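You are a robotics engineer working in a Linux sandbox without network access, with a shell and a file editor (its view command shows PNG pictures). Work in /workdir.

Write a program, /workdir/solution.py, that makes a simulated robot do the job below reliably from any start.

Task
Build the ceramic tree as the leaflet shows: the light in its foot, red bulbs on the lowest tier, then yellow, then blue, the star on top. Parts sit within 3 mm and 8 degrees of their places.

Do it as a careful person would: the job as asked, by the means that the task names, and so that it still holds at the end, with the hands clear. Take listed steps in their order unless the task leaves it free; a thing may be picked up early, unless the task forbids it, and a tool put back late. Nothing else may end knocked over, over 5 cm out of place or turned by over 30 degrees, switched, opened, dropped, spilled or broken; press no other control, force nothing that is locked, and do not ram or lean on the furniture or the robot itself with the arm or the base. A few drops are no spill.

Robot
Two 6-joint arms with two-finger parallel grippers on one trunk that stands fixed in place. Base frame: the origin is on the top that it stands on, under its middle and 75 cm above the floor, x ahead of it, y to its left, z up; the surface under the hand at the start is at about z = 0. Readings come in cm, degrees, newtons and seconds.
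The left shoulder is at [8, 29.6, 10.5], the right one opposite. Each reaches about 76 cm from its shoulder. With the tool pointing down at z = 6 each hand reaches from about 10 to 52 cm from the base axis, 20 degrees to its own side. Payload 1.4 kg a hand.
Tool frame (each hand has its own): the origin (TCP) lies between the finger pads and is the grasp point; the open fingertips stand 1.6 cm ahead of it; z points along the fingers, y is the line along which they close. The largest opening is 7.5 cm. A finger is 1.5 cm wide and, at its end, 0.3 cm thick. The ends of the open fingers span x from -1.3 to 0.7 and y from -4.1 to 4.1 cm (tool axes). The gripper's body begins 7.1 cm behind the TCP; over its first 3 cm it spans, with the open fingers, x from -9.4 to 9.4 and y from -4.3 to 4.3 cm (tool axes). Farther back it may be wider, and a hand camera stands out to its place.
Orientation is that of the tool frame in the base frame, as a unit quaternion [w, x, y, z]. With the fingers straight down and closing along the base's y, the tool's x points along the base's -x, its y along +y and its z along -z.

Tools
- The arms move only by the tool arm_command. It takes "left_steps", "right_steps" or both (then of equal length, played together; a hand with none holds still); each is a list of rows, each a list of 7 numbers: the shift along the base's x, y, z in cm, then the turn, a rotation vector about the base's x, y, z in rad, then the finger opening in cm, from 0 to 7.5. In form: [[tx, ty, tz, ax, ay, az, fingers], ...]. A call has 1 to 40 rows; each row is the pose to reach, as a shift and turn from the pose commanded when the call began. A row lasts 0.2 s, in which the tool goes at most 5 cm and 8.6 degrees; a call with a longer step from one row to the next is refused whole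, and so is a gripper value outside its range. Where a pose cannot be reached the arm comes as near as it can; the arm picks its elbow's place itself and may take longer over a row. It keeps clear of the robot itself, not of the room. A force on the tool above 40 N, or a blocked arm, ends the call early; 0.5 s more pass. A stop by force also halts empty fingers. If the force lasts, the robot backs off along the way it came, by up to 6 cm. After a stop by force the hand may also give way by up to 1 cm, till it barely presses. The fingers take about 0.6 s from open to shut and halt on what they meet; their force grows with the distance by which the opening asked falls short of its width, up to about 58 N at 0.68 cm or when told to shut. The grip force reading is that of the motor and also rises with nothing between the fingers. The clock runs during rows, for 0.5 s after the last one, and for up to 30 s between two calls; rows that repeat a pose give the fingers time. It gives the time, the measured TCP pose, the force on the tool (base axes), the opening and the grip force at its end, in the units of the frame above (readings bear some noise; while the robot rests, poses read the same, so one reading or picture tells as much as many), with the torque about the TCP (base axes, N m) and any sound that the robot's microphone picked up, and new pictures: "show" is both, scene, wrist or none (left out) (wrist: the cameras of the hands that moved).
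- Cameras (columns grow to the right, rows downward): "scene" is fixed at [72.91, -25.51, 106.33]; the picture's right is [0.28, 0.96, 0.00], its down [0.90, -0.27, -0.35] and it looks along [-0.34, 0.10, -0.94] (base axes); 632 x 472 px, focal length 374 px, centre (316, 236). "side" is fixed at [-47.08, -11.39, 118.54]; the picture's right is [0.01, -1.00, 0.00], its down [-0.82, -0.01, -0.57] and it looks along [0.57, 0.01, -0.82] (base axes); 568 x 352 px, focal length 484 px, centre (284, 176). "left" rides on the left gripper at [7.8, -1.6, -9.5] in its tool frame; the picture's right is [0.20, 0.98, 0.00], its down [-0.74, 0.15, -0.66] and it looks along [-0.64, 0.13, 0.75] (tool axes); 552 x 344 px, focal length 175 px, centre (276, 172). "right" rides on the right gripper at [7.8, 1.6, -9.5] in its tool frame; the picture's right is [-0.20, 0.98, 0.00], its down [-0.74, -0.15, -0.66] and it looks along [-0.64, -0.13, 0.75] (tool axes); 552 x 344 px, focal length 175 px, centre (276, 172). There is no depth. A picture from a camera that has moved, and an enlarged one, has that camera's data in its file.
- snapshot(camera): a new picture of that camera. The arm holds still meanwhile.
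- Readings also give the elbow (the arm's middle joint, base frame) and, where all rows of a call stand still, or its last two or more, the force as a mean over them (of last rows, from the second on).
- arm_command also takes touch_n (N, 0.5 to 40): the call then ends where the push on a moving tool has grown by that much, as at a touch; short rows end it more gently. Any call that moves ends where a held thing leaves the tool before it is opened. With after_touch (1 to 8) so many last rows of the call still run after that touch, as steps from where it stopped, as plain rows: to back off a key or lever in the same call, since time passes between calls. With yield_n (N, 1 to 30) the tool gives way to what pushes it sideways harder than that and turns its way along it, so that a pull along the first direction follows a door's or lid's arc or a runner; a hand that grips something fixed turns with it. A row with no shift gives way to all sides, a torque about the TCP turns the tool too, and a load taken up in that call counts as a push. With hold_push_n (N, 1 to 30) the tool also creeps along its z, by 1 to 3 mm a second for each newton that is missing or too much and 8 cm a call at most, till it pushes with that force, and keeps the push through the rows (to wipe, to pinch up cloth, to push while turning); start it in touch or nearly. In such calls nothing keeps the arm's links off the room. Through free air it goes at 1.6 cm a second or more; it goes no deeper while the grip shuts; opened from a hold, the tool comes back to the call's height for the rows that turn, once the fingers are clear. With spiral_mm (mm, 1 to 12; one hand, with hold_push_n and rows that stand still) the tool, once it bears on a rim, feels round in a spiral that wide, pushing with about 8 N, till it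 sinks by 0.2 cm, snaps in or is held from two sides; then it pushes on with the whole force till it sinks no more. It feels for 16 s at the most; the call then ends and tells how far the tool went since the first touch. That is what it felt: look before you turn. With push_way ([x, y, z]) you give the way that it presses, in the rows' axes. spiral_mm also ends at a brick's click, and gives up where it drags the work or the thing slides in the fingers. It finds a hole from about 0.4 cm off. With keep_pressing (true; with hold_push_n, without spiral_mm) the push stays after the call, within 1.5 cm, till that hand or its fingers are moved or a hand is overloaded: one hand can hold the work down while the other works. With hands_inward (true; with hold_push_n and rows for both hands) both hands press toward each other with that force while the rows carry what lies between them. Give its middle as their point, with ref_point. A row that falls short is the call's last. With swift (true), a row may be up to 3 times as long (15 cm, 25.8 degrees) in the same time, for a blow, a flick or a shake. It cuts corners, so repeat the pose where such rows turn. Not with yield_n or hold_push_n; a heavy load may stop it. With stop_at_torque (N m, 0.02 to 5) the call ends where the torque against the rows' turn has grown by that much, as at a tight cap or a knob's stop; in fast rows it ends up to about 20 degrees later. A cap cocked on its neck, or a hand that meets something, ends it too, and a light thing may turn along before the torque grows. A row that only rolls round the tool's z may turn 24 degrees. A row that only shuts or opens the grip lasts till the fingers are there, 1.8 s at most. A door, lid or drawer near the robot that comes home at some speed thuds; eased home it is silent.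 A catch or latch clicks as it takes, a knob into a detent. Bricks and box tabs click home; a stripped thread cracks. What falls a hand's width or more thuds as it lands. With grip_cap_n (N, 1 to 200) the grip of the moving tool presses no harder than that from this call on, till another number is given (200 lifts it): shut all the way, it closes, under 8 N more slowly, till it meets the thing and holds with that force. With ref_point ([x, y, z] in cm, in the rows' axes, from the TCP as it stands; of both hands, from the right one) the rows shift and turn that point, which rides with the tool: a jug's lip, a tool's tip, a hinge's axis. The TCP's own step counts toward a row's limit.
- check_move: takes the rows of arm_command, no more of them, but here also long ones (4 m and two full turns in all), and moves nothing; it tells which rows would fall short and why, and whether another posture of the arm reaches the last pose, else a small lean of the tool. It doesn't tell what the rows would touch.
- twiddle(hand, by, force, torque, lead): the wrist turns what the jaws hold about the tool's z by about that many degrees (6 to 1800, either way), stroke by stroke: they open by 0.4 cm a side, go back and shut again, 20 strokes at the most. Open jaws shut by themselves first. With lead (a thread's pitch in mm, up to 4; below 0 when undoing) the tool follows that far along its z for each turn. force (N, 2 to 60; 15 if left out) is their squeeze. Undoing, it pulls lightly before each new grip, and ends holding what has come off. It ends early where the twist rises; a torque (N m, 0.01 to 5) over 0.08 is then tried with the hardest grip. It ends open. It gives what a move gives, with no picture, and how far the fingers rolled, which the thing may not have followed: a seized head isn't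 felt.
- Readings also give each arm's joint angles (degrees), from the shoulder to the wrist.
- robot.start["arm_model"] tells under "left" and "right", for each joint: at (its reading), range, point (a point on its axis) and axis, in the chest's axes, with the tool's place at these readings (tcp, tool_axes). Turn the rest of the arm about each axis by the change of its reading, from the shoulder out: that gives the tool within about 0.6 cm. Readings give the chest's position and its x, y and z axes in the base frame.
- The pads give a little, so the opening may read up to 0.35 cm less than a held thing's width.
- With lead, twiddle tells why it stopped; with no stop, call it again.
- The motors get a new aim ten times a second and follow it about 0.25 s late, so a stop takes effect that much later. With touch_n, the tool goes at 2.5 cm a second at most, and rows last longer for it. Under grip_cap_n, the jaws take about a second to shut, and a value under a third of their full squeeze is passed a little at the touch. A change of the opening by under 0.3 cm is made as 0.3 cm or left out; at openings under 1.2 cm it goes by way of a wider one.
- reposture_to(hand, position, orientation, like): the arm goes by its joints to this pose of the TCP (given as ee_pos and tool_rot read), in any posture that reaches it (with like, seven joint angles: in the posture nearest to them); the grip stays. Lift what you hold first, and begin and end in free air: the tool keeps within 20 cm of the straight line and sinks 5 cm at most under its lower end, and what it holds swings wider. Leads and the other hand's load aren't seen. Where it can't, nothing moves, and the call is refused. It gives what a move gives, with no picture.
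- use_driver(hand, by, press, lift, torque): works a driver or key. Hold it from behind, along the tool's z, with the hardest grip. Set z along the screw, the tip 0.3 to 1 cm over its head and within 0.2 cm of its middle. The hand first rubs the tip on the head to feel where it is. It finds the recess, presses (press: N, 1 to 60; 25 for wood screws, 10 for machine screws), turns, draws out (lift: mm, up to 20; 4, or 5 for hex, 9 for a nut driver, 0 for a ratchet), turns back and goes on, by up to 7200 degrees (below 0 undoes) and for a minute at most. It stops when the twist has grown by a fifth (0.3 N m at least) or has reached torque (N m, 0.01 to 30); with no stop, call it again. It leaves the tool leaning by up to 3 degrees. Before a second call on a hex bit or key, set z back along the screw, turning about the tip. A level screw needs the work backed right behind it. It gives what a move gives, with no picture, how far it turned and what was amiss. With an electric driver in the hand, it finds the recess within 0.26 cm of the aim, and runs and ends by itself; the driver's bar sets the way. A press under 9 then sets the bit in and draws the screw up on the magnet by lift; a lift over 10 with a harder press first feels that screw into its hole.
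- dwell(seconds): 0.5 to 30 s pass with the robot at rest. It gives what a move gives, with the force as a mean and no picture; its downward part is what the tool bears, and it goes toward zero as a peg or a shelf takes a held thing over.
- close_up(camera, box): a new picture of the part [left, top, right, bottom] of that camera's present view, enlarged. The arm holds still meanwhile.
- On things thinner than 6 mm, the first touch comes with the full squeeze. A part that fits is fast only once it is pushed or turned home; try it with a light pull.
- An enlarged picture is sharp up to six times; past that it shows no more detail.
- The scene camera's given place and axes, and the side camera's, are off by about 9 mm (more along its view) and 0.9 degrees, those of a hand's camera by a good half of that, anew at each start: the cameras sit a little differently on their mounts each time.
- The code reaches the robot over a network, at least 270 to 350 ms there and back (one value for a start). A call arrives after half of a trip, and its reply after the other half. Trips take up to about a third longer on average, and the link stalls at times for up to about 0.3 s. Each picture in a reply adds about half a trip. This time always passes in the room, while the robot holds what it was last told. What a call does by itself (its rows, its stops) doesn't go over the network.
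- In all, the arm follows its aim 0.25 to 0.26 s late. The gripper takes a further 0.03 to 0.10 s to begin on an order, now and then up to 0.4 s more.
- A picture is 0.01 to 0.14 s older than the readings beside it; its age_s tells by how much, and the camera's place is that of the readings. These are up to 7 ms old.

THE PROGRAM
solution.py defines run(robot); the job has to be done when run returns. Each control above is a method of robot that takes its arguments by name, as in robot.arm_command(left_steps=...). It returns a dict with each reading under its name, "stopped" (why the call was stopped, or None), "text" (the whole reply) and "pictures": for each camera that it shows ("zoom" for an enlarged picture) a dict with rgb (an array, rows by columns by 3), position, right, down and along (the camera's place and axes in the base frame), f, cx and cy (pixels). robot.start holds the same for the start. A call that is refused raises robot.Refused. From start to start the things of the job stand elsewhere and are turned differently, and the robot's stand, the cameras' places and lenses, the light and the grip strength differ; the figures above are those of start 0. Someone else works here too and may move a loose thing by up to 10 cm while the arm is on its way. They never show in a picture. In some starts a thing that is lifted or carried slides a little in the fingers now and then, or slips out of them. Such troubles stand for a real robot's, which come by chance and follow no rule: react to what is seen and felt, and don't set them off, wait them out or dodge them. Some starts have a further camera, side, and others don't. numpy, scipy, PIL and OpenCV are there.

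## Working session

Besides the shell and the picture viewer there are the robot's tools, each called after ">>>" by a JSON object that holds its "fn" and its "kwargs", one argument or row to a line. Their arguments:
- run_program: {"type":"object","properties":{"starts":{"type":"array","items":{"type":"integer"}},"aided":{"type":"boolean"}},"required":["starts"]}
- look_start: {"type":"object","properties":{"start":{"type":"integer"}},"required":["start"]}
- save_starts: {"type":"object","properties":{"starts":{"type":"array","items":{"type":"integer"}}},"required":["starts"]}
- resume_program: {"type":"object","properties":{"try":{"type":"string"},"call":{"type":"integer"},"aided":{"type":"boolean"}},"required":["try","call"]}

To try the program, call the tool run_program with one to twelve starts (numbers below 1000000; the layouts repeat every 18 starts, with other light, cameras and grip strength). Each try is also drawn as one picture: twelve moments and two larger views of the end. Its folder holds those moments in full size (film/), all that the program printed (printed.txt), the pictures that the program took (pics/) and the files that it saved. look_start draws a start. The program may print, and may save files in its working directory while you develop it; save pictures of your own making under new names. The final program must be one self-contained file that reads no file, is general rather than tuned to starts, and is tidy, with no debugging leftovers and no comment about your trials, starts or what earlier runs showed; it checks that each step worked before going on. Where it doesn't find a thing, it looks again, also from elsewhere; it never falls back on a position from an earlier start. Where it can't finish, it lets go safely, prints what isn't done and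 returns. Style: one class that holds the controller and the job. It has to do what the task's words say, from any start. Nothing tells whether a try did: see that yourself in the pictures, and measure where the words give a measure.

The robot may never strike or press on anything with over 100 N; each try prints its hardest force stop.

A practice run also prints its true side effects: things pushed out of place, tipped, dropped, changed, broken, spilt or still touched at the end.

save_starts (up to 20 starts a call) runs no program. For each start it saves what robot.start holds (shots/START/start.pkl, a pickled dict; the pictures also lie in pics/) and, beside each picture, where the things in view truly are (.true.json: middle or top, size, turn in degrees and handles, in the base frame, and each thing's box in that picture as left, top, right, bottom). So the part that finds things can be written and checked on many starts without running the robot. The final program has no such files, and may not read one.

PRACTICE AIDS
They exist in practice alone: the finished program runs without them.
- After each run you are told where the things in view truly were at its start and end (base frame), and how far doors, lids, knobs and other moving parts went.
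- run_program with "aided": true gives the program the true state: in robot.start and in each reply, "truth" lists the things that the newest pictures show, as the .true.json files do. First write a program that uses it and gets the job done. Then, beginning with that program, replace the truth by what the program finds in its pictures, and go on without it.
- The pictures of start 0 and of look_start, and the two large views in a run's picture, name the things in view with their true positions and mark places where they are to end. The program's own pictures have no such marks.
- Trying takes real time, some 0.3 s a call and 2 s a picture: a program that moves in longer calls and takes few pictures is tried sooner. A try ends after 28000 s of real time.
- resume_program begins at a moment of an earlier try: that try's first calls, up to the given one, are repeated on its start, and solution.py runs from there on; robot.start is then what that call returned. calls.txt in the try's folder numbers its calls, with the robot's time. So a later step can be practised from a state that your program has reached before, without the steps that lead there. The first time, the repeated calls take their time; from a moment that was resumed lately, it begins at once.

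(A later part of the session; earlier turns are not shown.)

View /workdir/tmp/m.png

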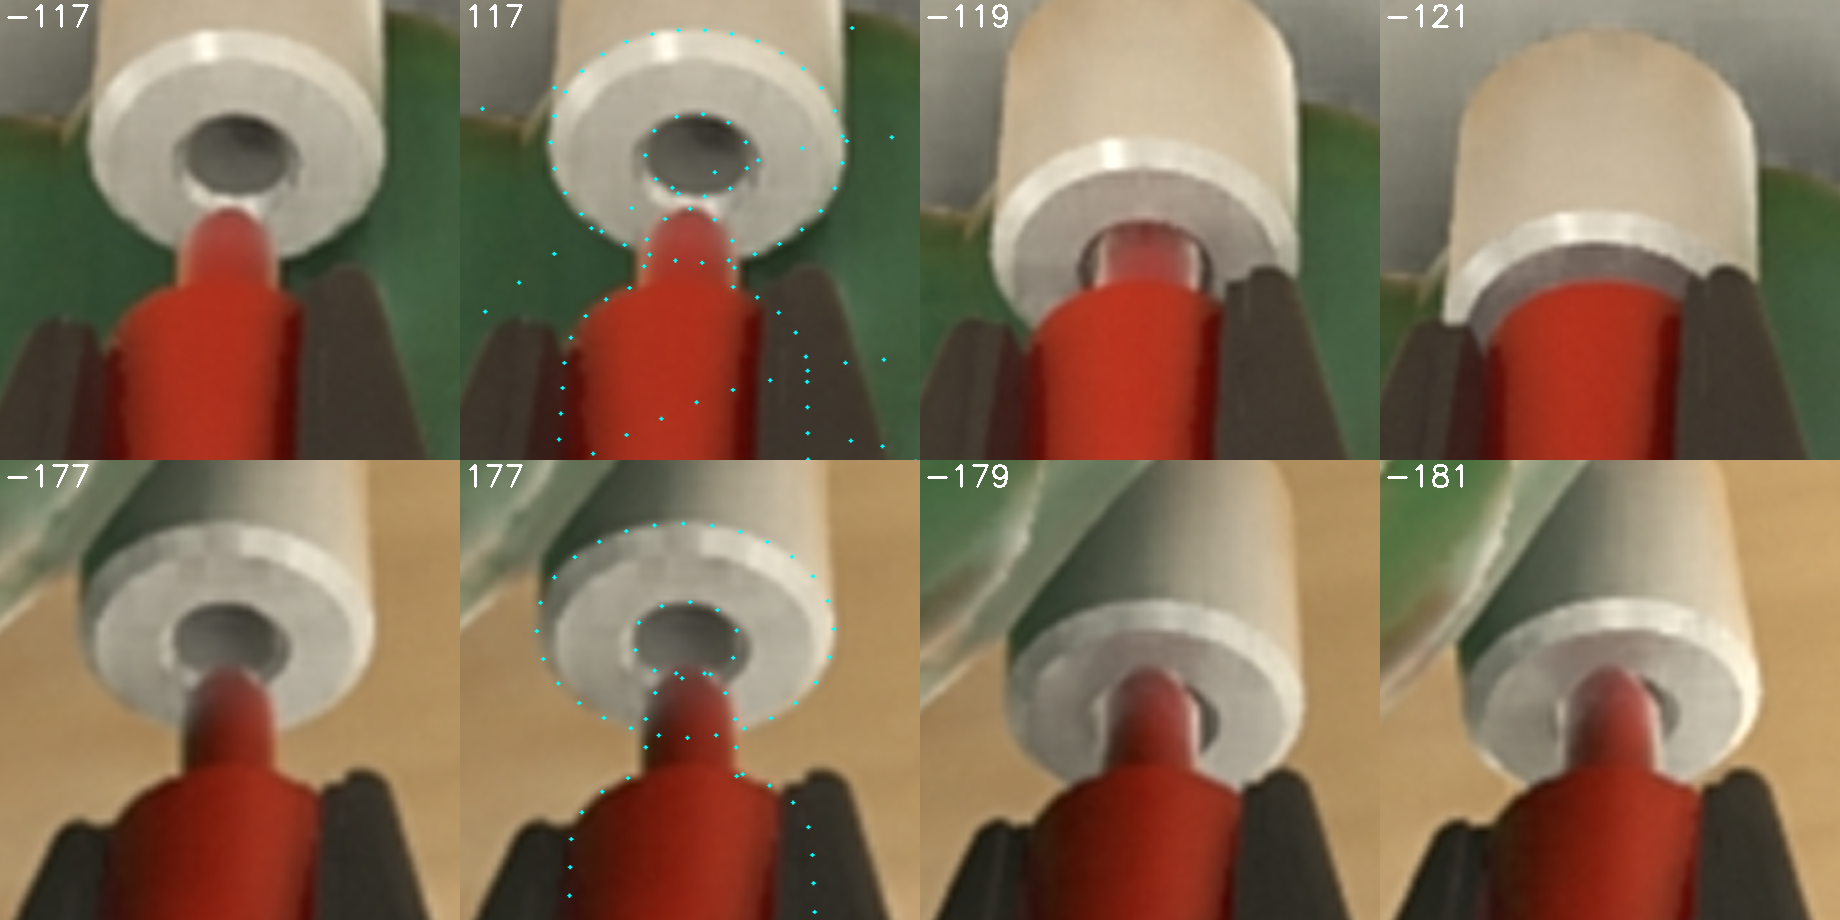

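```bash
cd /workdir; ls; ls dev runs; wc -l dev/p*.py; cat dev/build.sh; cat dev/p1_geom.py; cat dev/p2_things.py
```

```text
dev
mont.py
pics
runs
shots
solution.py
start0
tmp
dev:
P.pkl
P2.pkl
P3.pkl
V.pkl
V2.pkl
V3.pkl
__pycache__
base.py
build.sh
cal0.py
cal1.py
cal13.pkl
col0.py
crop.py
fing0.py
fit0.py
harness.py
kin.py
layouts.py
leaf0.py
leaf1.py
leaf2.py
leaf3.py
ortho.py
ov.py
p1_geom.py
p2_things.py
p3_filter.py
p4_vision.py
p5_motion.py
p6_job.py
sfit.py
sfit_fing.py
sfit_fing2.py
sfit_parts.py
sfit_parts2.py
shapes0.py
sview.py
t_start.py
tree.py

runs:
002_start14
004_start16
005_start12
006_start13
007_start12
008_start31
009_start11
010_start11
011_start11
  359 dev/p1_geom.py
  211 dev/p2_things.py
  167 dev/p3_filter.py
  267 dev/p4_vision.py
  121 dev/p5_motion.py
  252 dev/p6_job.py
 1377 total
#!/bin/bash
cd /workdir/dev && cat p[1-9]_*.py > tree.py && python3 -m py_compile tree.py
"""Builds the ceramic tree of the leaflet with two soft arms and their cameras.

Every part is a set of convex solids whose outline is fitted to the pictures.  One
Kalman filter holds the places of the parts together with the errors of the arms and
cameras, so that a held part can be steered into its seat by sight.  Lengths are in cm.
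"""
import itertools
from types import SimpleNamespace

import cv2
import numpy as np
from scipy.spatial import ConvexHull
from scipy.spatial.transform import Rotation

DEG = np.pi / 180
X, Y, Z = np.eye(3)


# ---------------------------------------------------------------- rigid motions

def shift(x=0.0, y=0.0, z=0.0):
    """Translations as 4x4 matrices; the arguments may be arrays."""
    place = np.stack(np.broadcast_arrays(x, y, z), -1)
    out = np.tile(np.eye(4), place.shape[:-1] + (1, 1))
    out[..., :3, 3] = place
    return out


def turn(axis, angle):
    """Rotations about axis 0, 1 or 2 as 4x4 matrices; the angle may be an array."""
    a, b = (axis + 1) % 3, (axis + 2) % 3
    out = np.tile(np.eye(4), np.shape(angle) + (1, 1))
    out[..., a, a] = out[..., b, b] = np.cos(angle)
    out[..., b, a] = np.sin(angle)
    out[..., a, b] = -np.sin(angle)
    return out


def inverse(pose):
    out = pose.copy()
    out[..., :3, :3] = np.swapaxes(pose[..., :3, :3], -1, -2)
    out[..., :3, 3:] = -out[..., :3, :3] @ pose[..., :3, 3:]
    return out


def apply(pose, points):
    """Points (n, 3) carried by one pose or by each of many."""
    return np.asarray(points, float) @ np.swapaxes(pose[..., :3, :3], -1, -2) + pose[..., None, :3, 3]


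def motion(twist):
    """The pose of a rotation vector followed by a translation."""
    out = shift(*twist[3:])
    out[:3, :3] = Rotation.from_rotvec(twist[:3]).as_matrix()
    return out


def twist_of(pose):
    return np.r_[Rotation.from_matrix(pose[:3, :3]).as_rotvec(), pose[:3, 3]]


def adjoint(pose):
    """Carries a twist from the pose's own frame into the outer one."""
    out = np.kron(np.eye(2), pose[:3, :3])
    out[3:, :3] = np.cross(pose[:3, 3], pose[:3, :3].T).T
    return out


def length(vectors):
    return np.linalg.norm(vectors, axis=-1)


def wrap(angle, period=2 * np.pi):
    return (angle + period / 2) % period - period / 2


def yaw_of(pose):
    return np.arctan2(pose[..., 1, 0], pose[..., 0, 0])


def attitude(heading, tilt):
    """The tool pointing down, then tilted toward the heading; its camera trails behind."""
    return turn(2, heading) @ turn(1, np.pi - np.asarray(tilt))


# ---------------------------------------------------------------- arm kinematics

UPPER_ARM, FOREARM, FOREARM_RISE, WRIST = 26.4, 24.5, 6.0, 7.4
SHOULDER, FLANGE = (2.0, 0.0, 10.5), (16.63, 0.0, -4.4)
JOINT_RANGE = np.array([[-145, -60, 14.5, -88, -88, -118], [145, 118, 160, 88, 88, 118]]) * DEG
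JOINT_AXES = ((2, 1), (1, 1), (1, 1), (1, 1), (2, -1), (0, 1))
JOINT_LAG = np.array([0.2, 0.38, 0.46, 0.32, 0.27, 0.26]) * DEG


def links(base, joints):
    """Frames of the six joints and of the tool, shaped (..., 7, 4, 4)."""
    steps = (shift(*base), shift(*SHOULDER), shift(z=UPPER_ARM) @ turn(1, -np.pi / 2),
             shift(FOREARM, 0, FOREARM_RISE), shift(WRIST), shift())
    frames, frame = [], np.eye(4)
    for k, (step, (axis, sign)) in enumerate(zip(steps, JOINT_AXES)):
        frame = frame @ step @ turn(axis, sign * joints[..., k])
        frames.append(frame)
    frames.append(frame @ shift(*FLANGE) @ turn(1, np.pi / 2))
    return np.stack(frames, -3)


def tool_pose(base, joints):
    return links(base, joints)[..., 6, :, :]


def solve_joints(base, pose):
    """Elbow-up joint angles for tool poses; a pose out of reach gives a straight elbow."""
    flange = pose @ turn(1, -np.pi / 2) @ inverse(shift(*FLANGE))
    centre = flange[..., :3, 3] - base
    swing = np.arctan2(centre[..., 1], centre[..., 0])
    local = turn(2, -swing) @ flange
    side = -np.arcsin(np.clip(local[..., 1, 0], -1, 1))
    pitch = np.arctan2(-local[..., 2, 0], local[..., 0, 0])
    rest = turn(2, side) @ turn(1, -pitch) @ local
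    out = length(centre[..., :2]) - WRIST * np.cos(pitch) - SHOULDER[0]
    up = centre[..., 2] + WRIST * np.sin(pitch) - SHOULDER[2]
    span, lower = np.hypot(out, up), np.hypot(FOREARM, FOREARM_RISE)

    def corner(a, b, opposite):
        return np.arccos(np.clip((a * a + b * b - opposite * opposite) / (2 * a * b), -1, 1))

    shoulder = np.arctan2(out, up) - corner(UPPER_ARM, span, lower)
    elbow = np.pi - corner(UPPER_ARM, lower, span) + np.arctan2(FOREARM_RISE, FOREARM)
    wrist = wrap(pitch - shoulder - elbow + np.pi / 2)
    return np.stack([swing, shoulder, elbow, wrist, side, np.arctan2(rest[..., 2, 1], rest[..., 1, 1])], -1)


def joint_margin(joints):
    return np.minimum(joints - JOINT_RANGE[0], JOINT_RANGE[1] - joints).min(-1)


def spaced(base, path, step, angle):
    """Joint angles along a path such that the tool goes at most step cm and that angle between two."""
    run = np.r_[0, np.cumsum(abs(np.diff(path, axis=0)).max(1) + 1e-9)]
    marks = np.linspace(0, run[-1], 20 + int(run[-1] / (2 * DEG)))
    poses = tool_pose(base, np.stack([np.interp(marks, run, column) for column in np.transpose(path)], 1))
    moves = inverse(poses[:-1]) @ poses[1:]
    effort = np.maximum(length(moves[:, :3, 3]) / step, Rotation.from_matrix(moves[:, :3, :3]).magnitude() / angle)
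    effort = np.r_[0, np.cumsum(effort + 1e-9)]
    marks = np.interp(np.linspace(0, effort[-1], int(effort[-1]) + 2), effort, marks)
    return np.stack([np.interp(marks, run, column) for column in np.transpose(path)], 1)


# ---------------------------------------------------------------- convex solids

def solid(corners, paint=None, blur=0.02, axis=None):
    """The hull of some corners.  A painted solid's outline is tracked, true to within blur.

    axis is the (x, y) of the upright line about which a round solid looks the same when turned.
    """
    corners = np.asarray(corners, float)
    centre = (corners.min(0) + corners.max(0)) / 2
    planes = np.unique(ConvexHull(corners).equations.round(5), axis=0)
    return SimpleNamespace(corners=corners, planes=planes, centre=centre, paint=paint, blur=blur, axis=axis,
                           radius=length(corners - centre).max())


def lathe(profile, paint=None, blur=0.02, at=(0.0, 0.0), sides=28):
    """A solid of revolution about z from (radius, height) pairs."""
    angles = (np.arange(sides) + 0.5) * 2 * np.pi / sides
    grow = np.sqrt(2) if sides == 4 else 1 + (np.pi / sides) ** 2 / 3
    return solid([(at[0] + r * grow * np.cos(a), at[1] + r * grow * np.sin(a), z)
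                  for r, z in profile for a in angles], paint, blur, None if sides == 4 else at)


def disc(radius, z, paint, blur=0.02, **shape):
    return lathe([(radius, z - 0.01), (radius, z)], paint, blur, **shape)


def box(xs, ys, zs, paint=None, blur=0.02):
    return solid(list(itertools.product(xs, ys, zs)), paint, blur)


def rod(start, end, radius):
    cube = np.array(list(itertools.product((-0.6, 0.6), repeat=3)))
    ball = radius * np.vstack([cube, np.eye(3), -np.eye(3)])
    return solid(np.vstack([ball + start, ball + end]))


def cast(eye, rays, scene):
    """How far along each ray the first solid of the scene [(pose, solids)] lies, and its paint."""
    depth, paint = np.full(len(rays), np.inf), np.full(len(rays), '', object)
    units = rays / length(rays)[:, None]
    for pose, solids in scene:
        origin, local = (eye - pose[:3, 3]) @ pose[:3, :3], units @ pose[:3, :3]
        for piece in solids:
            toward = piece.centre - origin
            near = np.flatnonzero(toward @ toward - (local @ toward) ** 2 < piece.radius ** 2)
            if not len(near):
                continue
            slope = local[near] @ piece.planes[:, :3].T
            reach = -(piece.planes[:, :3] @ origin + piece.planes[:, 3]) / np.where(slope == 0, 1e-12, slope)
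            enter = np.where(slope < 0, reach, -np.inf).max(1)
            hit = (enter > 0) & (enter < np.where(slope < 0, np.inf, reach).min(1)) & (enter < depth[near])
            depth[near[hit]], paint[near[hit]] = enter[hit], piece.paint
    return depth, paint


# ---------------------------------------------------------------- outlines in pictures

# Weights on red, green and blue that make a paint brighter than what lies around it.
PAINTS = {'red': (1.0, -1.25, 0.0), 'yellow': (0.5, 0.4, -1.5), 'blue': (-0.7, -0.3, 1.1),
          'green': (-1.2, 1.2, 0.0), 'white': (0.0, 0.0, 1.0), 'dark': (-0.45, -0.35, -0.2),
          'grey': (-1.2, 0.0, 1.6), 'crease': (0.6, 0.9, 0.5)}


def project(picture, points):
    """Pixels of points given in the camera's frame."""
    return picture['f'] * points[..., :2] / np.maximum(points[..., 2:], 1e-3) + (picture['cx'], picture['cy'])


def unproject(picture, pixels):
    flat = (np.asarray(pixels, float) - (picture['cx'], picture['cy'])) / picture['f']
    return np.concatenate([flat, np.ones_like(flat[..., :1])], -1)


def in_frame(picture, pixels, border=0.0):
    size = np.array(picture['rgb'].shape[1::-1])
    return ((pixels > border) & (pixels < size - border)).all(-1)


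def sample(image, pixels):
    """Bilinear look-up at an (n, m, 2) array of pixels."""
    return cv2.remap(image, (pixels - 0.5).astype(np.float32), None, cv2.INTER_LINEAR,
                     borderMode=cv2.BORDER_REPLICATE)


def outline(picture, pose, solids, scene):
    """The visible outline of painted solids at a pose; pose and scene are in the camera's frame."""
    rows = []
    for number, piece in enumerate(solids):
        corners = apply(pose, piece.corners)
        if piece.paint is None or corners[:, 2].min() < 1:
            continue
        pixels = project(picture, corners)
        first = cv2.convexHull(pixels.astype(np.float32), returnPoints=False)[:, 0]
        second = np.roll(first, -1)
        sides = pixels[second] - pixels[first]
        run = np.r_[0, np.cumsum(length(sides))]
        count = int(np.clip(run[-1] / 5, 8, 70))
        along = (np.arange(count) + 0.5) * run[-1] / count
        k = np.searchsorted(run, along) - 1
        share = (along - run[k]) / (run[k + 1] - run[k])
        point = piece.corners[first[k]] + share[:, None] * (piece.corners[second[k]] - piece.corners[first[k]])
        normal = sides[k, ::-1] * (1, -1) / length(sides[k])[:, None]
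        lever = point[:, :2] if piece.axis is None else np.tile(piece.axis, (count, 1))
        rows.append(np.c_[point, normal, np.full(count, number), lever])
    rows = np.vstack(rows) if rows else np.empty((0, 8))
    paint = np.array([piece.paint for piece in solids], object)[rows[:, 5].astype(int)]
    points = apply(pose, rows[:, :3])
    pixels = project(picture, points)
    beside = pixels + rows[:, 3:5] * np.maximum(1.0, 0.06 * picture['f'] / points[:, 2:])
    depth, behind = cast(np.zeros(3), unproject(picture, beside), scene + [(pose, solids)])
    keep = in_frame(picture, pixels, 3) & (depth > length(points) - 0.25) & ((behind != paint) | (paint == 'crease'))
    rows, paint = rows[keep], paint[keep]
    return SimpleNamespace(points=rows[:, :3], normals=rows[:, 3:5], levers=rows[:, 6:], pixels=pixels[keep],
                           paint=paint, scale=picture['f'] / points[keep, 2], unsigned=paint == 'crease',
                           blur=np.array([piece.blur for piece in solids])[rows[:, 5].astype(int)],
                           weights=np.array([PAINTS[p] for p in paint]).reshape(-1, 3))


def find_edges(image, edge, reach):
    """For each outline point the offset in pixels of the best step along its normal, and its height."""
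    steps = np.arange(-np.ceil(reach.max()) - 2, np.ceil(reach.max()) + 2.1, 0.5)
    along = edge.normals[:, ::-1] * (1, -1)
    places = edge.pixels[:, None] + edge.normals[:, None] * steps[:, None]
    colours = sum(sample(image, places + side * along[:, None]) for side in (-1, 0, 1)) / 3
    profile = np.einsum('nkc,nc->nk', colours, edge.weights)
    fall = profile[:, :-4] - profile[:, 4:]
    fall[edge.unsigned] = abs(fall[edge.unsigned])
    steps = steps[2:-2]
    peak = (fall[:, 1:-1] >= fall[:, :-2]) & (fall[:, 1:-1] >= fall[:, 2:])
    best = (np.sqrt(np.maximum(fall[:, 1:-1], 0)) * peak
            * np.exp(-0.7 * (steps[1:-1] / reach[:, None]) ** 2)).argmax(1) + 1
    before, height, after = (fall[np.arange(len(best)), best + k] for k in (-1, 0, 1))
    fine = np.clip(0.5 * (before - after) / np.minimum(before - 2 * height + after, -1e-6), -0.5, 0.5)
    return steps[best] + 0.5 * fine, height


def edge_rates(picture, pose, edge, directions=None):
    """Pixels by which each outline point moves along its normal per unit twist of the body."""
    directions = edge.normals if directions is None else np.tile(directions, (len(edge.points), 1))
    points = apply(pose, edge.points)
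    pull = np.c_[directions, -(directions * points[:, :2]).sum(1) / points[:, 2]] * edge.scale[:, None]
    pull = pull @ pose[:3, :3]
    spin = edge.levers[:, 0] * pull[:, 1] - edge.levers[:, 1] * pull[:, 0]
    return np.c_[np.cross(edge.points, pull)[:, :2], spin, pull]


def sweep_outline(picture, pose, spread, solids, scene, planes):
    """Tries poses on a grid within the spread (a covariance); gives the best and its score.

    planes keeps the smoothed colour planes of the picture from one call to the next.
    """
    edge = outline(picture, pose, solids, scene)
    if len(edge.points) < 10:
        return pose, 0.0
    values, vectors = np.linalg.eigh(spread)
    root = vectors * np.sqrt(np.maximum(values, 0))
    flow = np.stack([edge_rates(picture, pose, edge, way) @ root for way in np.eye(2)], 1)
    values, vectors = np.linalg.eigh(np.einsum('nia,nib->ab', flow, flow) / len(flow))
    root, flow, sigma = root @ vectors, flow @ vectors, np.sqrt(np.maximum(values, 1e-9))
    finest = 1.4 ** np.round(np.log(max(1.0, 0.13 * edge.scale.mean())) / np.log(1.4))
    centre, limits = np.zeros(6), np.where(sigma > 0.1 * sigma[-1], 3.6 * sigma, 0)
    while True:
        step = finest
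        while np.prod(2 * np.floor(limits / step) + 1) > 5000:
            step *= 1.4
        counts = (limits / step).astype(int)
        grid = centre + (np.indices(2 * counts + 1).reshape(6, -1).T - counts) * step / sigma
        grid = grid[(grid ** 2).sum(1) < max(14, centre @ centre + 1)]
        total, count = np.zeros(len(grid)), 6.0
        for paint in set(edge.paint):
            if (paint, step) not in planes:
                plane = picture['rgb'].astype(np.float32) @ np.float32(PAINTS[paint])
                planes[paint, step] = cv2.GaussianBlur(plane, (0, 0), 0.6 * step)
            some = np.flatnonzero(edge.paint == paint)
            some = some[::1 + len(some) // 60]
            places = edge.pixels[some, None] + np.swapaxes(flow[some] @ grid.T, 1, 2)
            inner, outer = (sample(planes[paint, step], places + side * step * edge.normals[some, None])
                            for side in (-1.4, 1.4))
            total += np.tanh((abs(inner - outer) if paint == 'crease' else inner - outer) / 50).sum(0)
            count += len(some)
        score = total / count - 0.01 * (grid ** 2).sum(1)
        centre, limits = grid[score.argmax()], np.minimum(limits, 1.2 * step)
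        if step == finest:
            return pose @ motion(root @ centre), score.max()


def fit_outline(picture, pose, expected, spread, solids, scene):
    """Refines a pose on the picture's edges, held by a prior (expected pose, covariance).

    Gives the pose, the picture's information matrix on it, the share of the outline that
    met an edge and the number of outline points; None where too little of it is in view.
    """
    image = cv2.GaussianBlur(picture['rgb'].astype(np.float32), (0, 0), 0.6)
    for width in (0.3, 0.18, 0.1, 0.06):
        edge = outline(picture, pose, solids, scene)
        if len(edge.points) < 10:
            return None
        noise = np.hypot(0.35, edge.blur * edge.scale)
        reach = 1.0 + np.hypot(width, 2 * edge.blur) * edge.scale
        offsets, height = find_edges(image, edge, reach)
        rates, start = edge_rates(picture, pose, edge), twist_of(inverse(expected) @ pose)
        step = np.zeros(6)
        for tolerance in (reach / 2, reach / 4 + noise, 1.5 * noise, 1.5 * noise):
            weight = np.clip(height / 20, 0, 1) / noise ** 2 / (1 + ((offsets - rates @ step) / tolerance) ** 2) ** 2
            information = 0.25 * (rates.T * weight) @ rates
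            pull = 0.25 * (rates.T * weight) @ (offsets + rates @ start)
            step = spread @ np.linalg.solve(np.eye(6) + information @ spread, pull) - start
        pose = pose @ motion(step)
    met = (abs(offsets - rates @ step) < 2.5 * noise) & (height > 10)
    return SimpleNamespace(pose=pose, information=information, count=len(met),
                           share=np.average(met, weights=np.where(edge.unsigned, 0.4, 1.0)))


def colour_masks(rgb):
    """Where each of the parts' colours shows."""
    red, green, blue = cv2.split(cv2.GaussianBlur(rgb.astype(np.float32), (0, 0), 0.7))
    return {'green': (green > 1.06 * red + 2) & (green > blue),
            'white': (blue > 0.78 * red) & (blue > 100) & (red > 0.95 * green),
            'yellow': (blue < 0.45 * green) & (green > 0.62 * red) & (red > 80),
            'red': (red > 1.75 * green) & (red > 75),
            'blue': (blue > 1.25 * red + 4) & (blue > 1.1 * green + 4)}


def white_balance(rgb):
    """Gains that give the table's wood its usual colour."""
    pixels = rgb.reshape(-1, 3)[::7].astype(float)
    wood = pixels[(pixels[:, 0] > 1.12 * pixels[:, 1]) & (pixels[:, 0] > 1.5 * pixels[:, 2]) & (pixels[:, 0] > 80)]
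    return (190, 158, 111) / np.median(wood, 0) if len(wood) > 500 else np.ones(3)


def blobs(mask):
    """The convex outlines of a mask's patches, largest first."""
    closed = cv2.morphologyEx(mask.astype(np.uint8), cv2.MORPH_CLOSE, np.ones((3, 3)))
    _, labels, stats, _ = cv2.connectedComponentsWithStats(closed)
    for label in 1 + np.argsort(-stats[1:, 4])[:40]:
        left, top, width, height, area = stats[label]
        if area >= 14:
            inside = np.argwhere(labels[top:top + height, left:left + width] == label)[:, ::-1] + (left, top)
            yield hull_of((hull_of(inside)[:, None] + [(0, 0.5), (1, 0.5), (0.5, 0), (0.5, 1)]).reshape(-1, 2))


def hull_of(pixels):
    return cv2.convexHull(np.float32(pixels))[:, 0]


def middle_of(hull):
    moments = cv2.moments(hull)
    return np.float32([moments['m10'], moments['m01']]) / max(moments['m00'], 1e-9)


def likeness(first, second):
    """The overlap of two convex outlines laid middle on middle, from 0 to 1."""
    common = cv2.intersectConvexConvex(first - middle_of(first), second - middle_of(second))[0]
    return common / (cv2.contourArea(first) + cv2.contourArea(second) - common)


# ---------------------------------------------------------------- the things

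SPIGOT, SOCKET_TOP, PEG, BOARD_TOP = 1.6, 1.89, 1.07, 1.7
WALL, TABLE_DEPTH = 21.0, 80.0
QUARTER = np.pi / 2
TURNS = np.arange(24) * np.pi / 12
LYING = shift(z=0.6) @ turn(1, QUARTER) @ shift(z=-1.8)


def model(solids, colour=None, **traits):
    """A kind of thing.  Traits of a part: the height of the fingertips on it (grip), its width
    and the force there, how deep it goes into its seat, and the turn after which its grip repeats."""
    corners = np.vstack([piece.corners for piece in solids])
    tinted = [piece.corners for piece in solids if piece.paint in (colour, 'grey', 'crease')]
    traits = {'period': 0, 'drop': 0.0, 'seats': {}, 'rests': shift()[None], **traits}
    return SimpleNamespace(solids=solids, colour=colour, tinted=np.vstack(tinted) if colour else None,
                           height=corners[:, 2].max(), radius=length(corners[:, :2]).max(), **traits)


def spigot(half, foot):
    top = foot + SPIGOT
    return [lathe([(half, foot), (half, top - 0.22), (half - 0.22, top)], 'crease', 0.05, sides=4),
            disc(half + 0.04, top - 0.24, 'crease', 0.05, sides=4)]


def tier(profile, half, ring, phase, bulb_kind, next_kind):
    top = profile[-1][1]
    places = ring * np.c_[np.cos(phase + TURNS[::6]), np.sin(phase + TURNS[::6])]
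    solids = [lathe([(profile[0][0] - 0.35, 0)] + profile, 'green', 0.1)] + spigot(half, top)
    for at in places:
        solids += [lathe([(0.78, 0.1), (0.78, SOCKET_TOP - 0.14)], at=at, sides=12),
                   lathe([(0.78, SOCKET_TOP - 0.14), (0.64, SOCKET_TOP)], 'white', at=at),
                   disc(0.275, SOCKET_TOP - 0.09, 'dark', at=at)]
    return model(solids, 'green', grip=top + 0.3, width=2 * half, force=40, depth=SPIGOT, period=QUARTER,
                 rests=turn(2, TURNS[:6]),
                 seats={bulb_kind: shift(*places.T, SOCKET_TOP - PEG), next_kind: shift(z=[top])})


def peg(colour):
    return lathe([(0.146, 0), (0.231, 0.16), (0.231, PEG)], colour)


def bulb(colour):
    return model([peg(colour), lathe([(0.6, PEG), (0.6, 2.27), (0.47, 2.87), (0.08, 3.7)], colour)], colour,
                 grip=PEG + 0.25, width=1.2, force=20, depth=PEG,
                 rests=np.concatenate([shift()[None], turn(2, TURNS) @ LYING]))


def star():
    solids = [peg('yellow'), lathe([(0.52, 0.95), (0.52, 2.5)], 'yellow')]
    for angle in np.arange(5) * 72 * DEG:
        kite = [(r * np.sin(angle + side), 2.95 + r * np.cos(angle + side))
                for r, side in ((0, 0), (1.98, 0), (0.94, -36 * DEG), (0.94, 36 * DEG))]
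        solids.append(solid([(x, y, z) for x, z in kite for y in (-0.36, 0.36)], 'yellow', 0.03))
    return model(solids, 'yellow', grip=2.65, width=0.72, force=20, depth=1.0, period=np.pi,
                 rests=shift(z=BOARD_TOP - 1.0) @ turn(2, TURNS[:12]))


def board():
    """The peg board; the star's hole is its origin."""
    holes = np.array([(0, 0)] + list(itertools.product(4.6 + 3.7 * np.arange(4), (-3.7, 0, 3.7))))
    return model([box((-2.6, 18.3), (-5.7, 5.7), (0, BOARD_TOP))]
                 + [disc(0.29, BOARD_TOP + 0.01, 'dark', 0.03, at=at) for at in holes], holes=holes)


def leaflet():
    """The leaning sheet with its green drawings, and the wall behind it."""
    sheet = turn(1, 32 * DEG)
    drawings = np.array([(-5.2, 22.5, 2.1), (-15.1, 21.2, 2.0), (15.1, 13.0, 2.3), (5.0, 12.4, 2.0), (-5.1, 11.8, 2.2),
                         (-15.1, 11.2, 2.0), (15.1, 2.8, 1.9), (-5.1, 4.2, 2.2), (-15.2, 4.5, 3.3)])
    face = apply(sheet, list(itertools.product([0], (-21, 21), (0, 29.7))))
    solids = [solid(np.vstack([face, [(17, -21, 0), (17, 21, 0)]])), box((WALL, 60), (-200, 200), (0, 200))]
    solids += [solid(apply(sheet @ shift(-0.05, y, z) @ turn(1, QUARTER), disc(r, 0, None).corners), 'green', 0.3)
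               for y, z, r in drawings]
    paper = list(itertools.product([0], (-19.7, -10.3, 0, 10.3, 19.7), (2.5, 12, 21))) + [(0, 5, 6.5), (0, 5, 24.5)]
    return model(solids, green=apply(sheet, np.c_[np.zeros(9), drawings[:, :2]]), white=apply(sheet, paper),
                 neither=np.vstack([apply(sheet, [(0, 15, 22)]), [(-2, y, 0) for y in range(-18, 19, 9)]]))


MODELS = {
    'foot': model([lathe([(6.6, 0), (6.6, 1.21)]), lathe([(6.6, 1.21), (4.28, 2.21)], 'white'),
                   lathe([(4.28, 2.21), (3.89, 4.0)], 'dark'), disc(3.87, 4.01, 'crease', 0.05),
                   disc(1.57, 5.61, 'crease', 0.05)] + spigot(2.28, 4.0), 'white',
                  grip=4.3, width=4.56, force=50, depth=0, period=QUARTER,
                  seats={'light': shift(z=[3.0]), 'large tier': shift(z=[4.0])}),
    'light': model([lathe([(1.5, 0), (1.5, 2.08)], 'grey'), disc(1.5, 2.09, 'crease'),
                    lathe([(0.79, 2.08), (0.58, 2.34), (0.15, 2.6)], 'yellow', 0.05)], 'white',
                   grip=1.1, width=3.0, force=25, depth=2.6, drop=1.7),
    'large tier': tier([(6.81, 0.36), (4.36, 4.4)], 1.79, 7.16, QUARTER / 2, 'red bulb', 'medium tier'),
    'medium tier': tier([(5.41, 0.21), (4.68, 1.8), (3.37, 4.0)], 1.38, 5.75, 0, 'yellow bulb', 'small tier'),
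    'small tier': tier([(4.1, 0.17), (3.52, 1.8), (2.49, 3.6)], 1.02, 4.455, QUARTER / 2, 'blue bulb', 'tip'),
    'tip': model([lathe([(2.63, 0), (2.88, 0.6), (2.29, 1.8), (1.2, 3.5)], 'green', 0.1),
                  lathe([(0.89, 3.5), (0.89, 5.0), (0.79, 5.1)], 'crease'), disc(0.29, 5.01, 'dark')], 'green',
                 grip=3.95, width=1.78, force=30, depth=SPIGOT, seats={'star': shift(z=[4.1])}),
    'red bulb': bulb('red'), 'yellow bulb': bulb('yellow'), 'blue bulb': bulb('blue'),
    'star': star(), 'board': board(), 'leaflet': leaflet()}

# The leaflet's steps: which kind of part goes onto which.
STEPS = [(guest, host) for host in MODELS for guest in MODELS[host].seats]


# ---------------------------------------------------------------- the robot's shape

# A finger by stations along it: z, x of its front and back edge, thickness.
FINGER = np.array([(1.21, 0.74, -0.28, 0.28), (1.0, 0.72, -0.55, 0.32), (-0.05, 0.7, -1.7, 0.53),
                   (-1.44, 0.74, -2.84, 0.76), (-5.4, 0.73, -6.04, 2.42)])
PINCH = np.array([0.15, 0.0, 0.8])
GRIPPER = [box((-9.4, 0.8), (-4.6, 4.6), (-8.5, -5.4)), rod((-4.4, 0, -9), (-4.4, 0, -19), 3.6)]
LIMBS = [[lathe([(5.0, 0), (5.0, 14)], sides=8)], [rod((0, 0, 0), (0, 0, UPPER_ARM), 4.2)],
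         [rod((0, 0, 0), (4, 0, FOREARM_RISE), 4.2), rod((4, 0, FOREARM_RISE), (FOREARM, 0, FOREARM_RISE), 3.8)],
         [rod((0, 0, 0), (WRIST, 0, 0), 4.5)]]
STAND = [lathe([(4.8, 0), (4.8, 5.5)], sides=12), rod((0, 0, 5), (-19, 0, 59), 2.8),
         rod((-16, -4, 68), (-16, 4, 68), 7.0)] + [box((2.4, 9.6), (y - 10, y + 10), (0, 0.6)) for y in (-30, 30)]


def fingers(opening):
    return [solid([(x, side * (opening / 2 + y), z) for z, front, back, thickness in stations
                   for x in (front, back) for y in (0.028 - 0.043 * z, thickness)], 'dark', blur)
            for side in (-1, 1) for stations, blur in ((FINGER[:4], 0.02), (FINGER[3:], 0.05))]


def hand_balls(opening, lens):
    """Balls (x, y, z, radius) that cover the hand, the bulky parts with some room to spare."""
    finger = [(0.6, 1.07, 0.14), (-0.2, 1.07, 0.14), (0.55, 0.55, 0.2), (-0.85, 0.5, 0.2), (0.45, -0.05, 0.27),
              (-1.45, -0.1, 0.27), (0.35, -1.44, 0.4), (-1.05, -1.44, 0.4), (-2.45, -1.44, 0.4), (0.1, -3.0, 0.8),
              (-1.7, -3.2, 0.8), (-3.5, -3.2, 0.8), (-0.2, -4.8, 1.2), (-2.6, -4.8, 1.2), (-5.0, -4.9, 1.2)]
    return np.array([(x, side * (opening / 2 + r), z, r) for x, z, r in finger for side in (-1, 1)]
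                    + [(x, y, -7.0, 2.1) for x in (-7.9, -4.4, -0.7) for y in (-3.2, 0, 3.2)]
                    + [(-4.4, 0, z, 4.6) for z in (-10.5, -14, -18)]
                    + [(*(lens + (0.4, 0, -0.5)), 2.1), (4.0, lens[1] / 2, -10.5, 1.8)])


def limb_balls(frames):
    """Centres of balls of 5.5 cm radius along the upper arm, the forearm and the wrist."""
    return np.concatenate([apply(frames[:, 1], np.outer((12, 19, UPPER_ARM), Z)),
                           apply(frames[:, 2], [(x, 0, FOREARM_RISE) for x in (4, 11, 18, FOREARM)]),
                           frames[:, None, 4, :3, 3]], 1)


def part_balls(part):
    """Balls that fill a part, in its own frame."""
    radius = min(part.radius, 1.2)
    reach = part.radius - radius
    rings = [(r * np.cos(a), r * np.sin(a), radius, radius)
             for r, angles in ((reach, TURNS[::2]), (reach / 2, TURNS[::4])) if r > 0.5 for a in angles]
    return np.array(rings + [(0, 0, z, radius) for z in (radius, part.height - radius)])


def gaps(centres, radii, pose, solids, horizon):
    """For each row of balls the least gap to some solids, up to the horizon."""
    local = apply(inverse(pose), centres)
    least = np.full(local.shape[:-1], float(horizon))
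    for piece in solids:
        rough = length(local - piece.centre) - piece.radius - radii
        near = rough < least
        if near.any():
            exact = (local[near] @ piece.planes[:, :3].T + piece.planes[:, 3]).max(1) - radii[near.nonzero()[-1]]
            least[near] = np.minimum(least[near], np.maximum(rough[near], exact))
    return least.min(-1)


def grasp(part, tilt):
    """The tool's pose on an upright part, tilted about the line along which it closes."""
    corners = np.array([(x, 0, z) for z, *edges, _ in FINGER[:3] for x in edges]) - PINCH
    below = (corners @ np.stack([np.sin(tilt), 0 * tilt, np.cos(tilt)])).max(0)
    return shift(z=part.grip + below) @ attitude(0, tilt) @ shift(*-PINCH)
```

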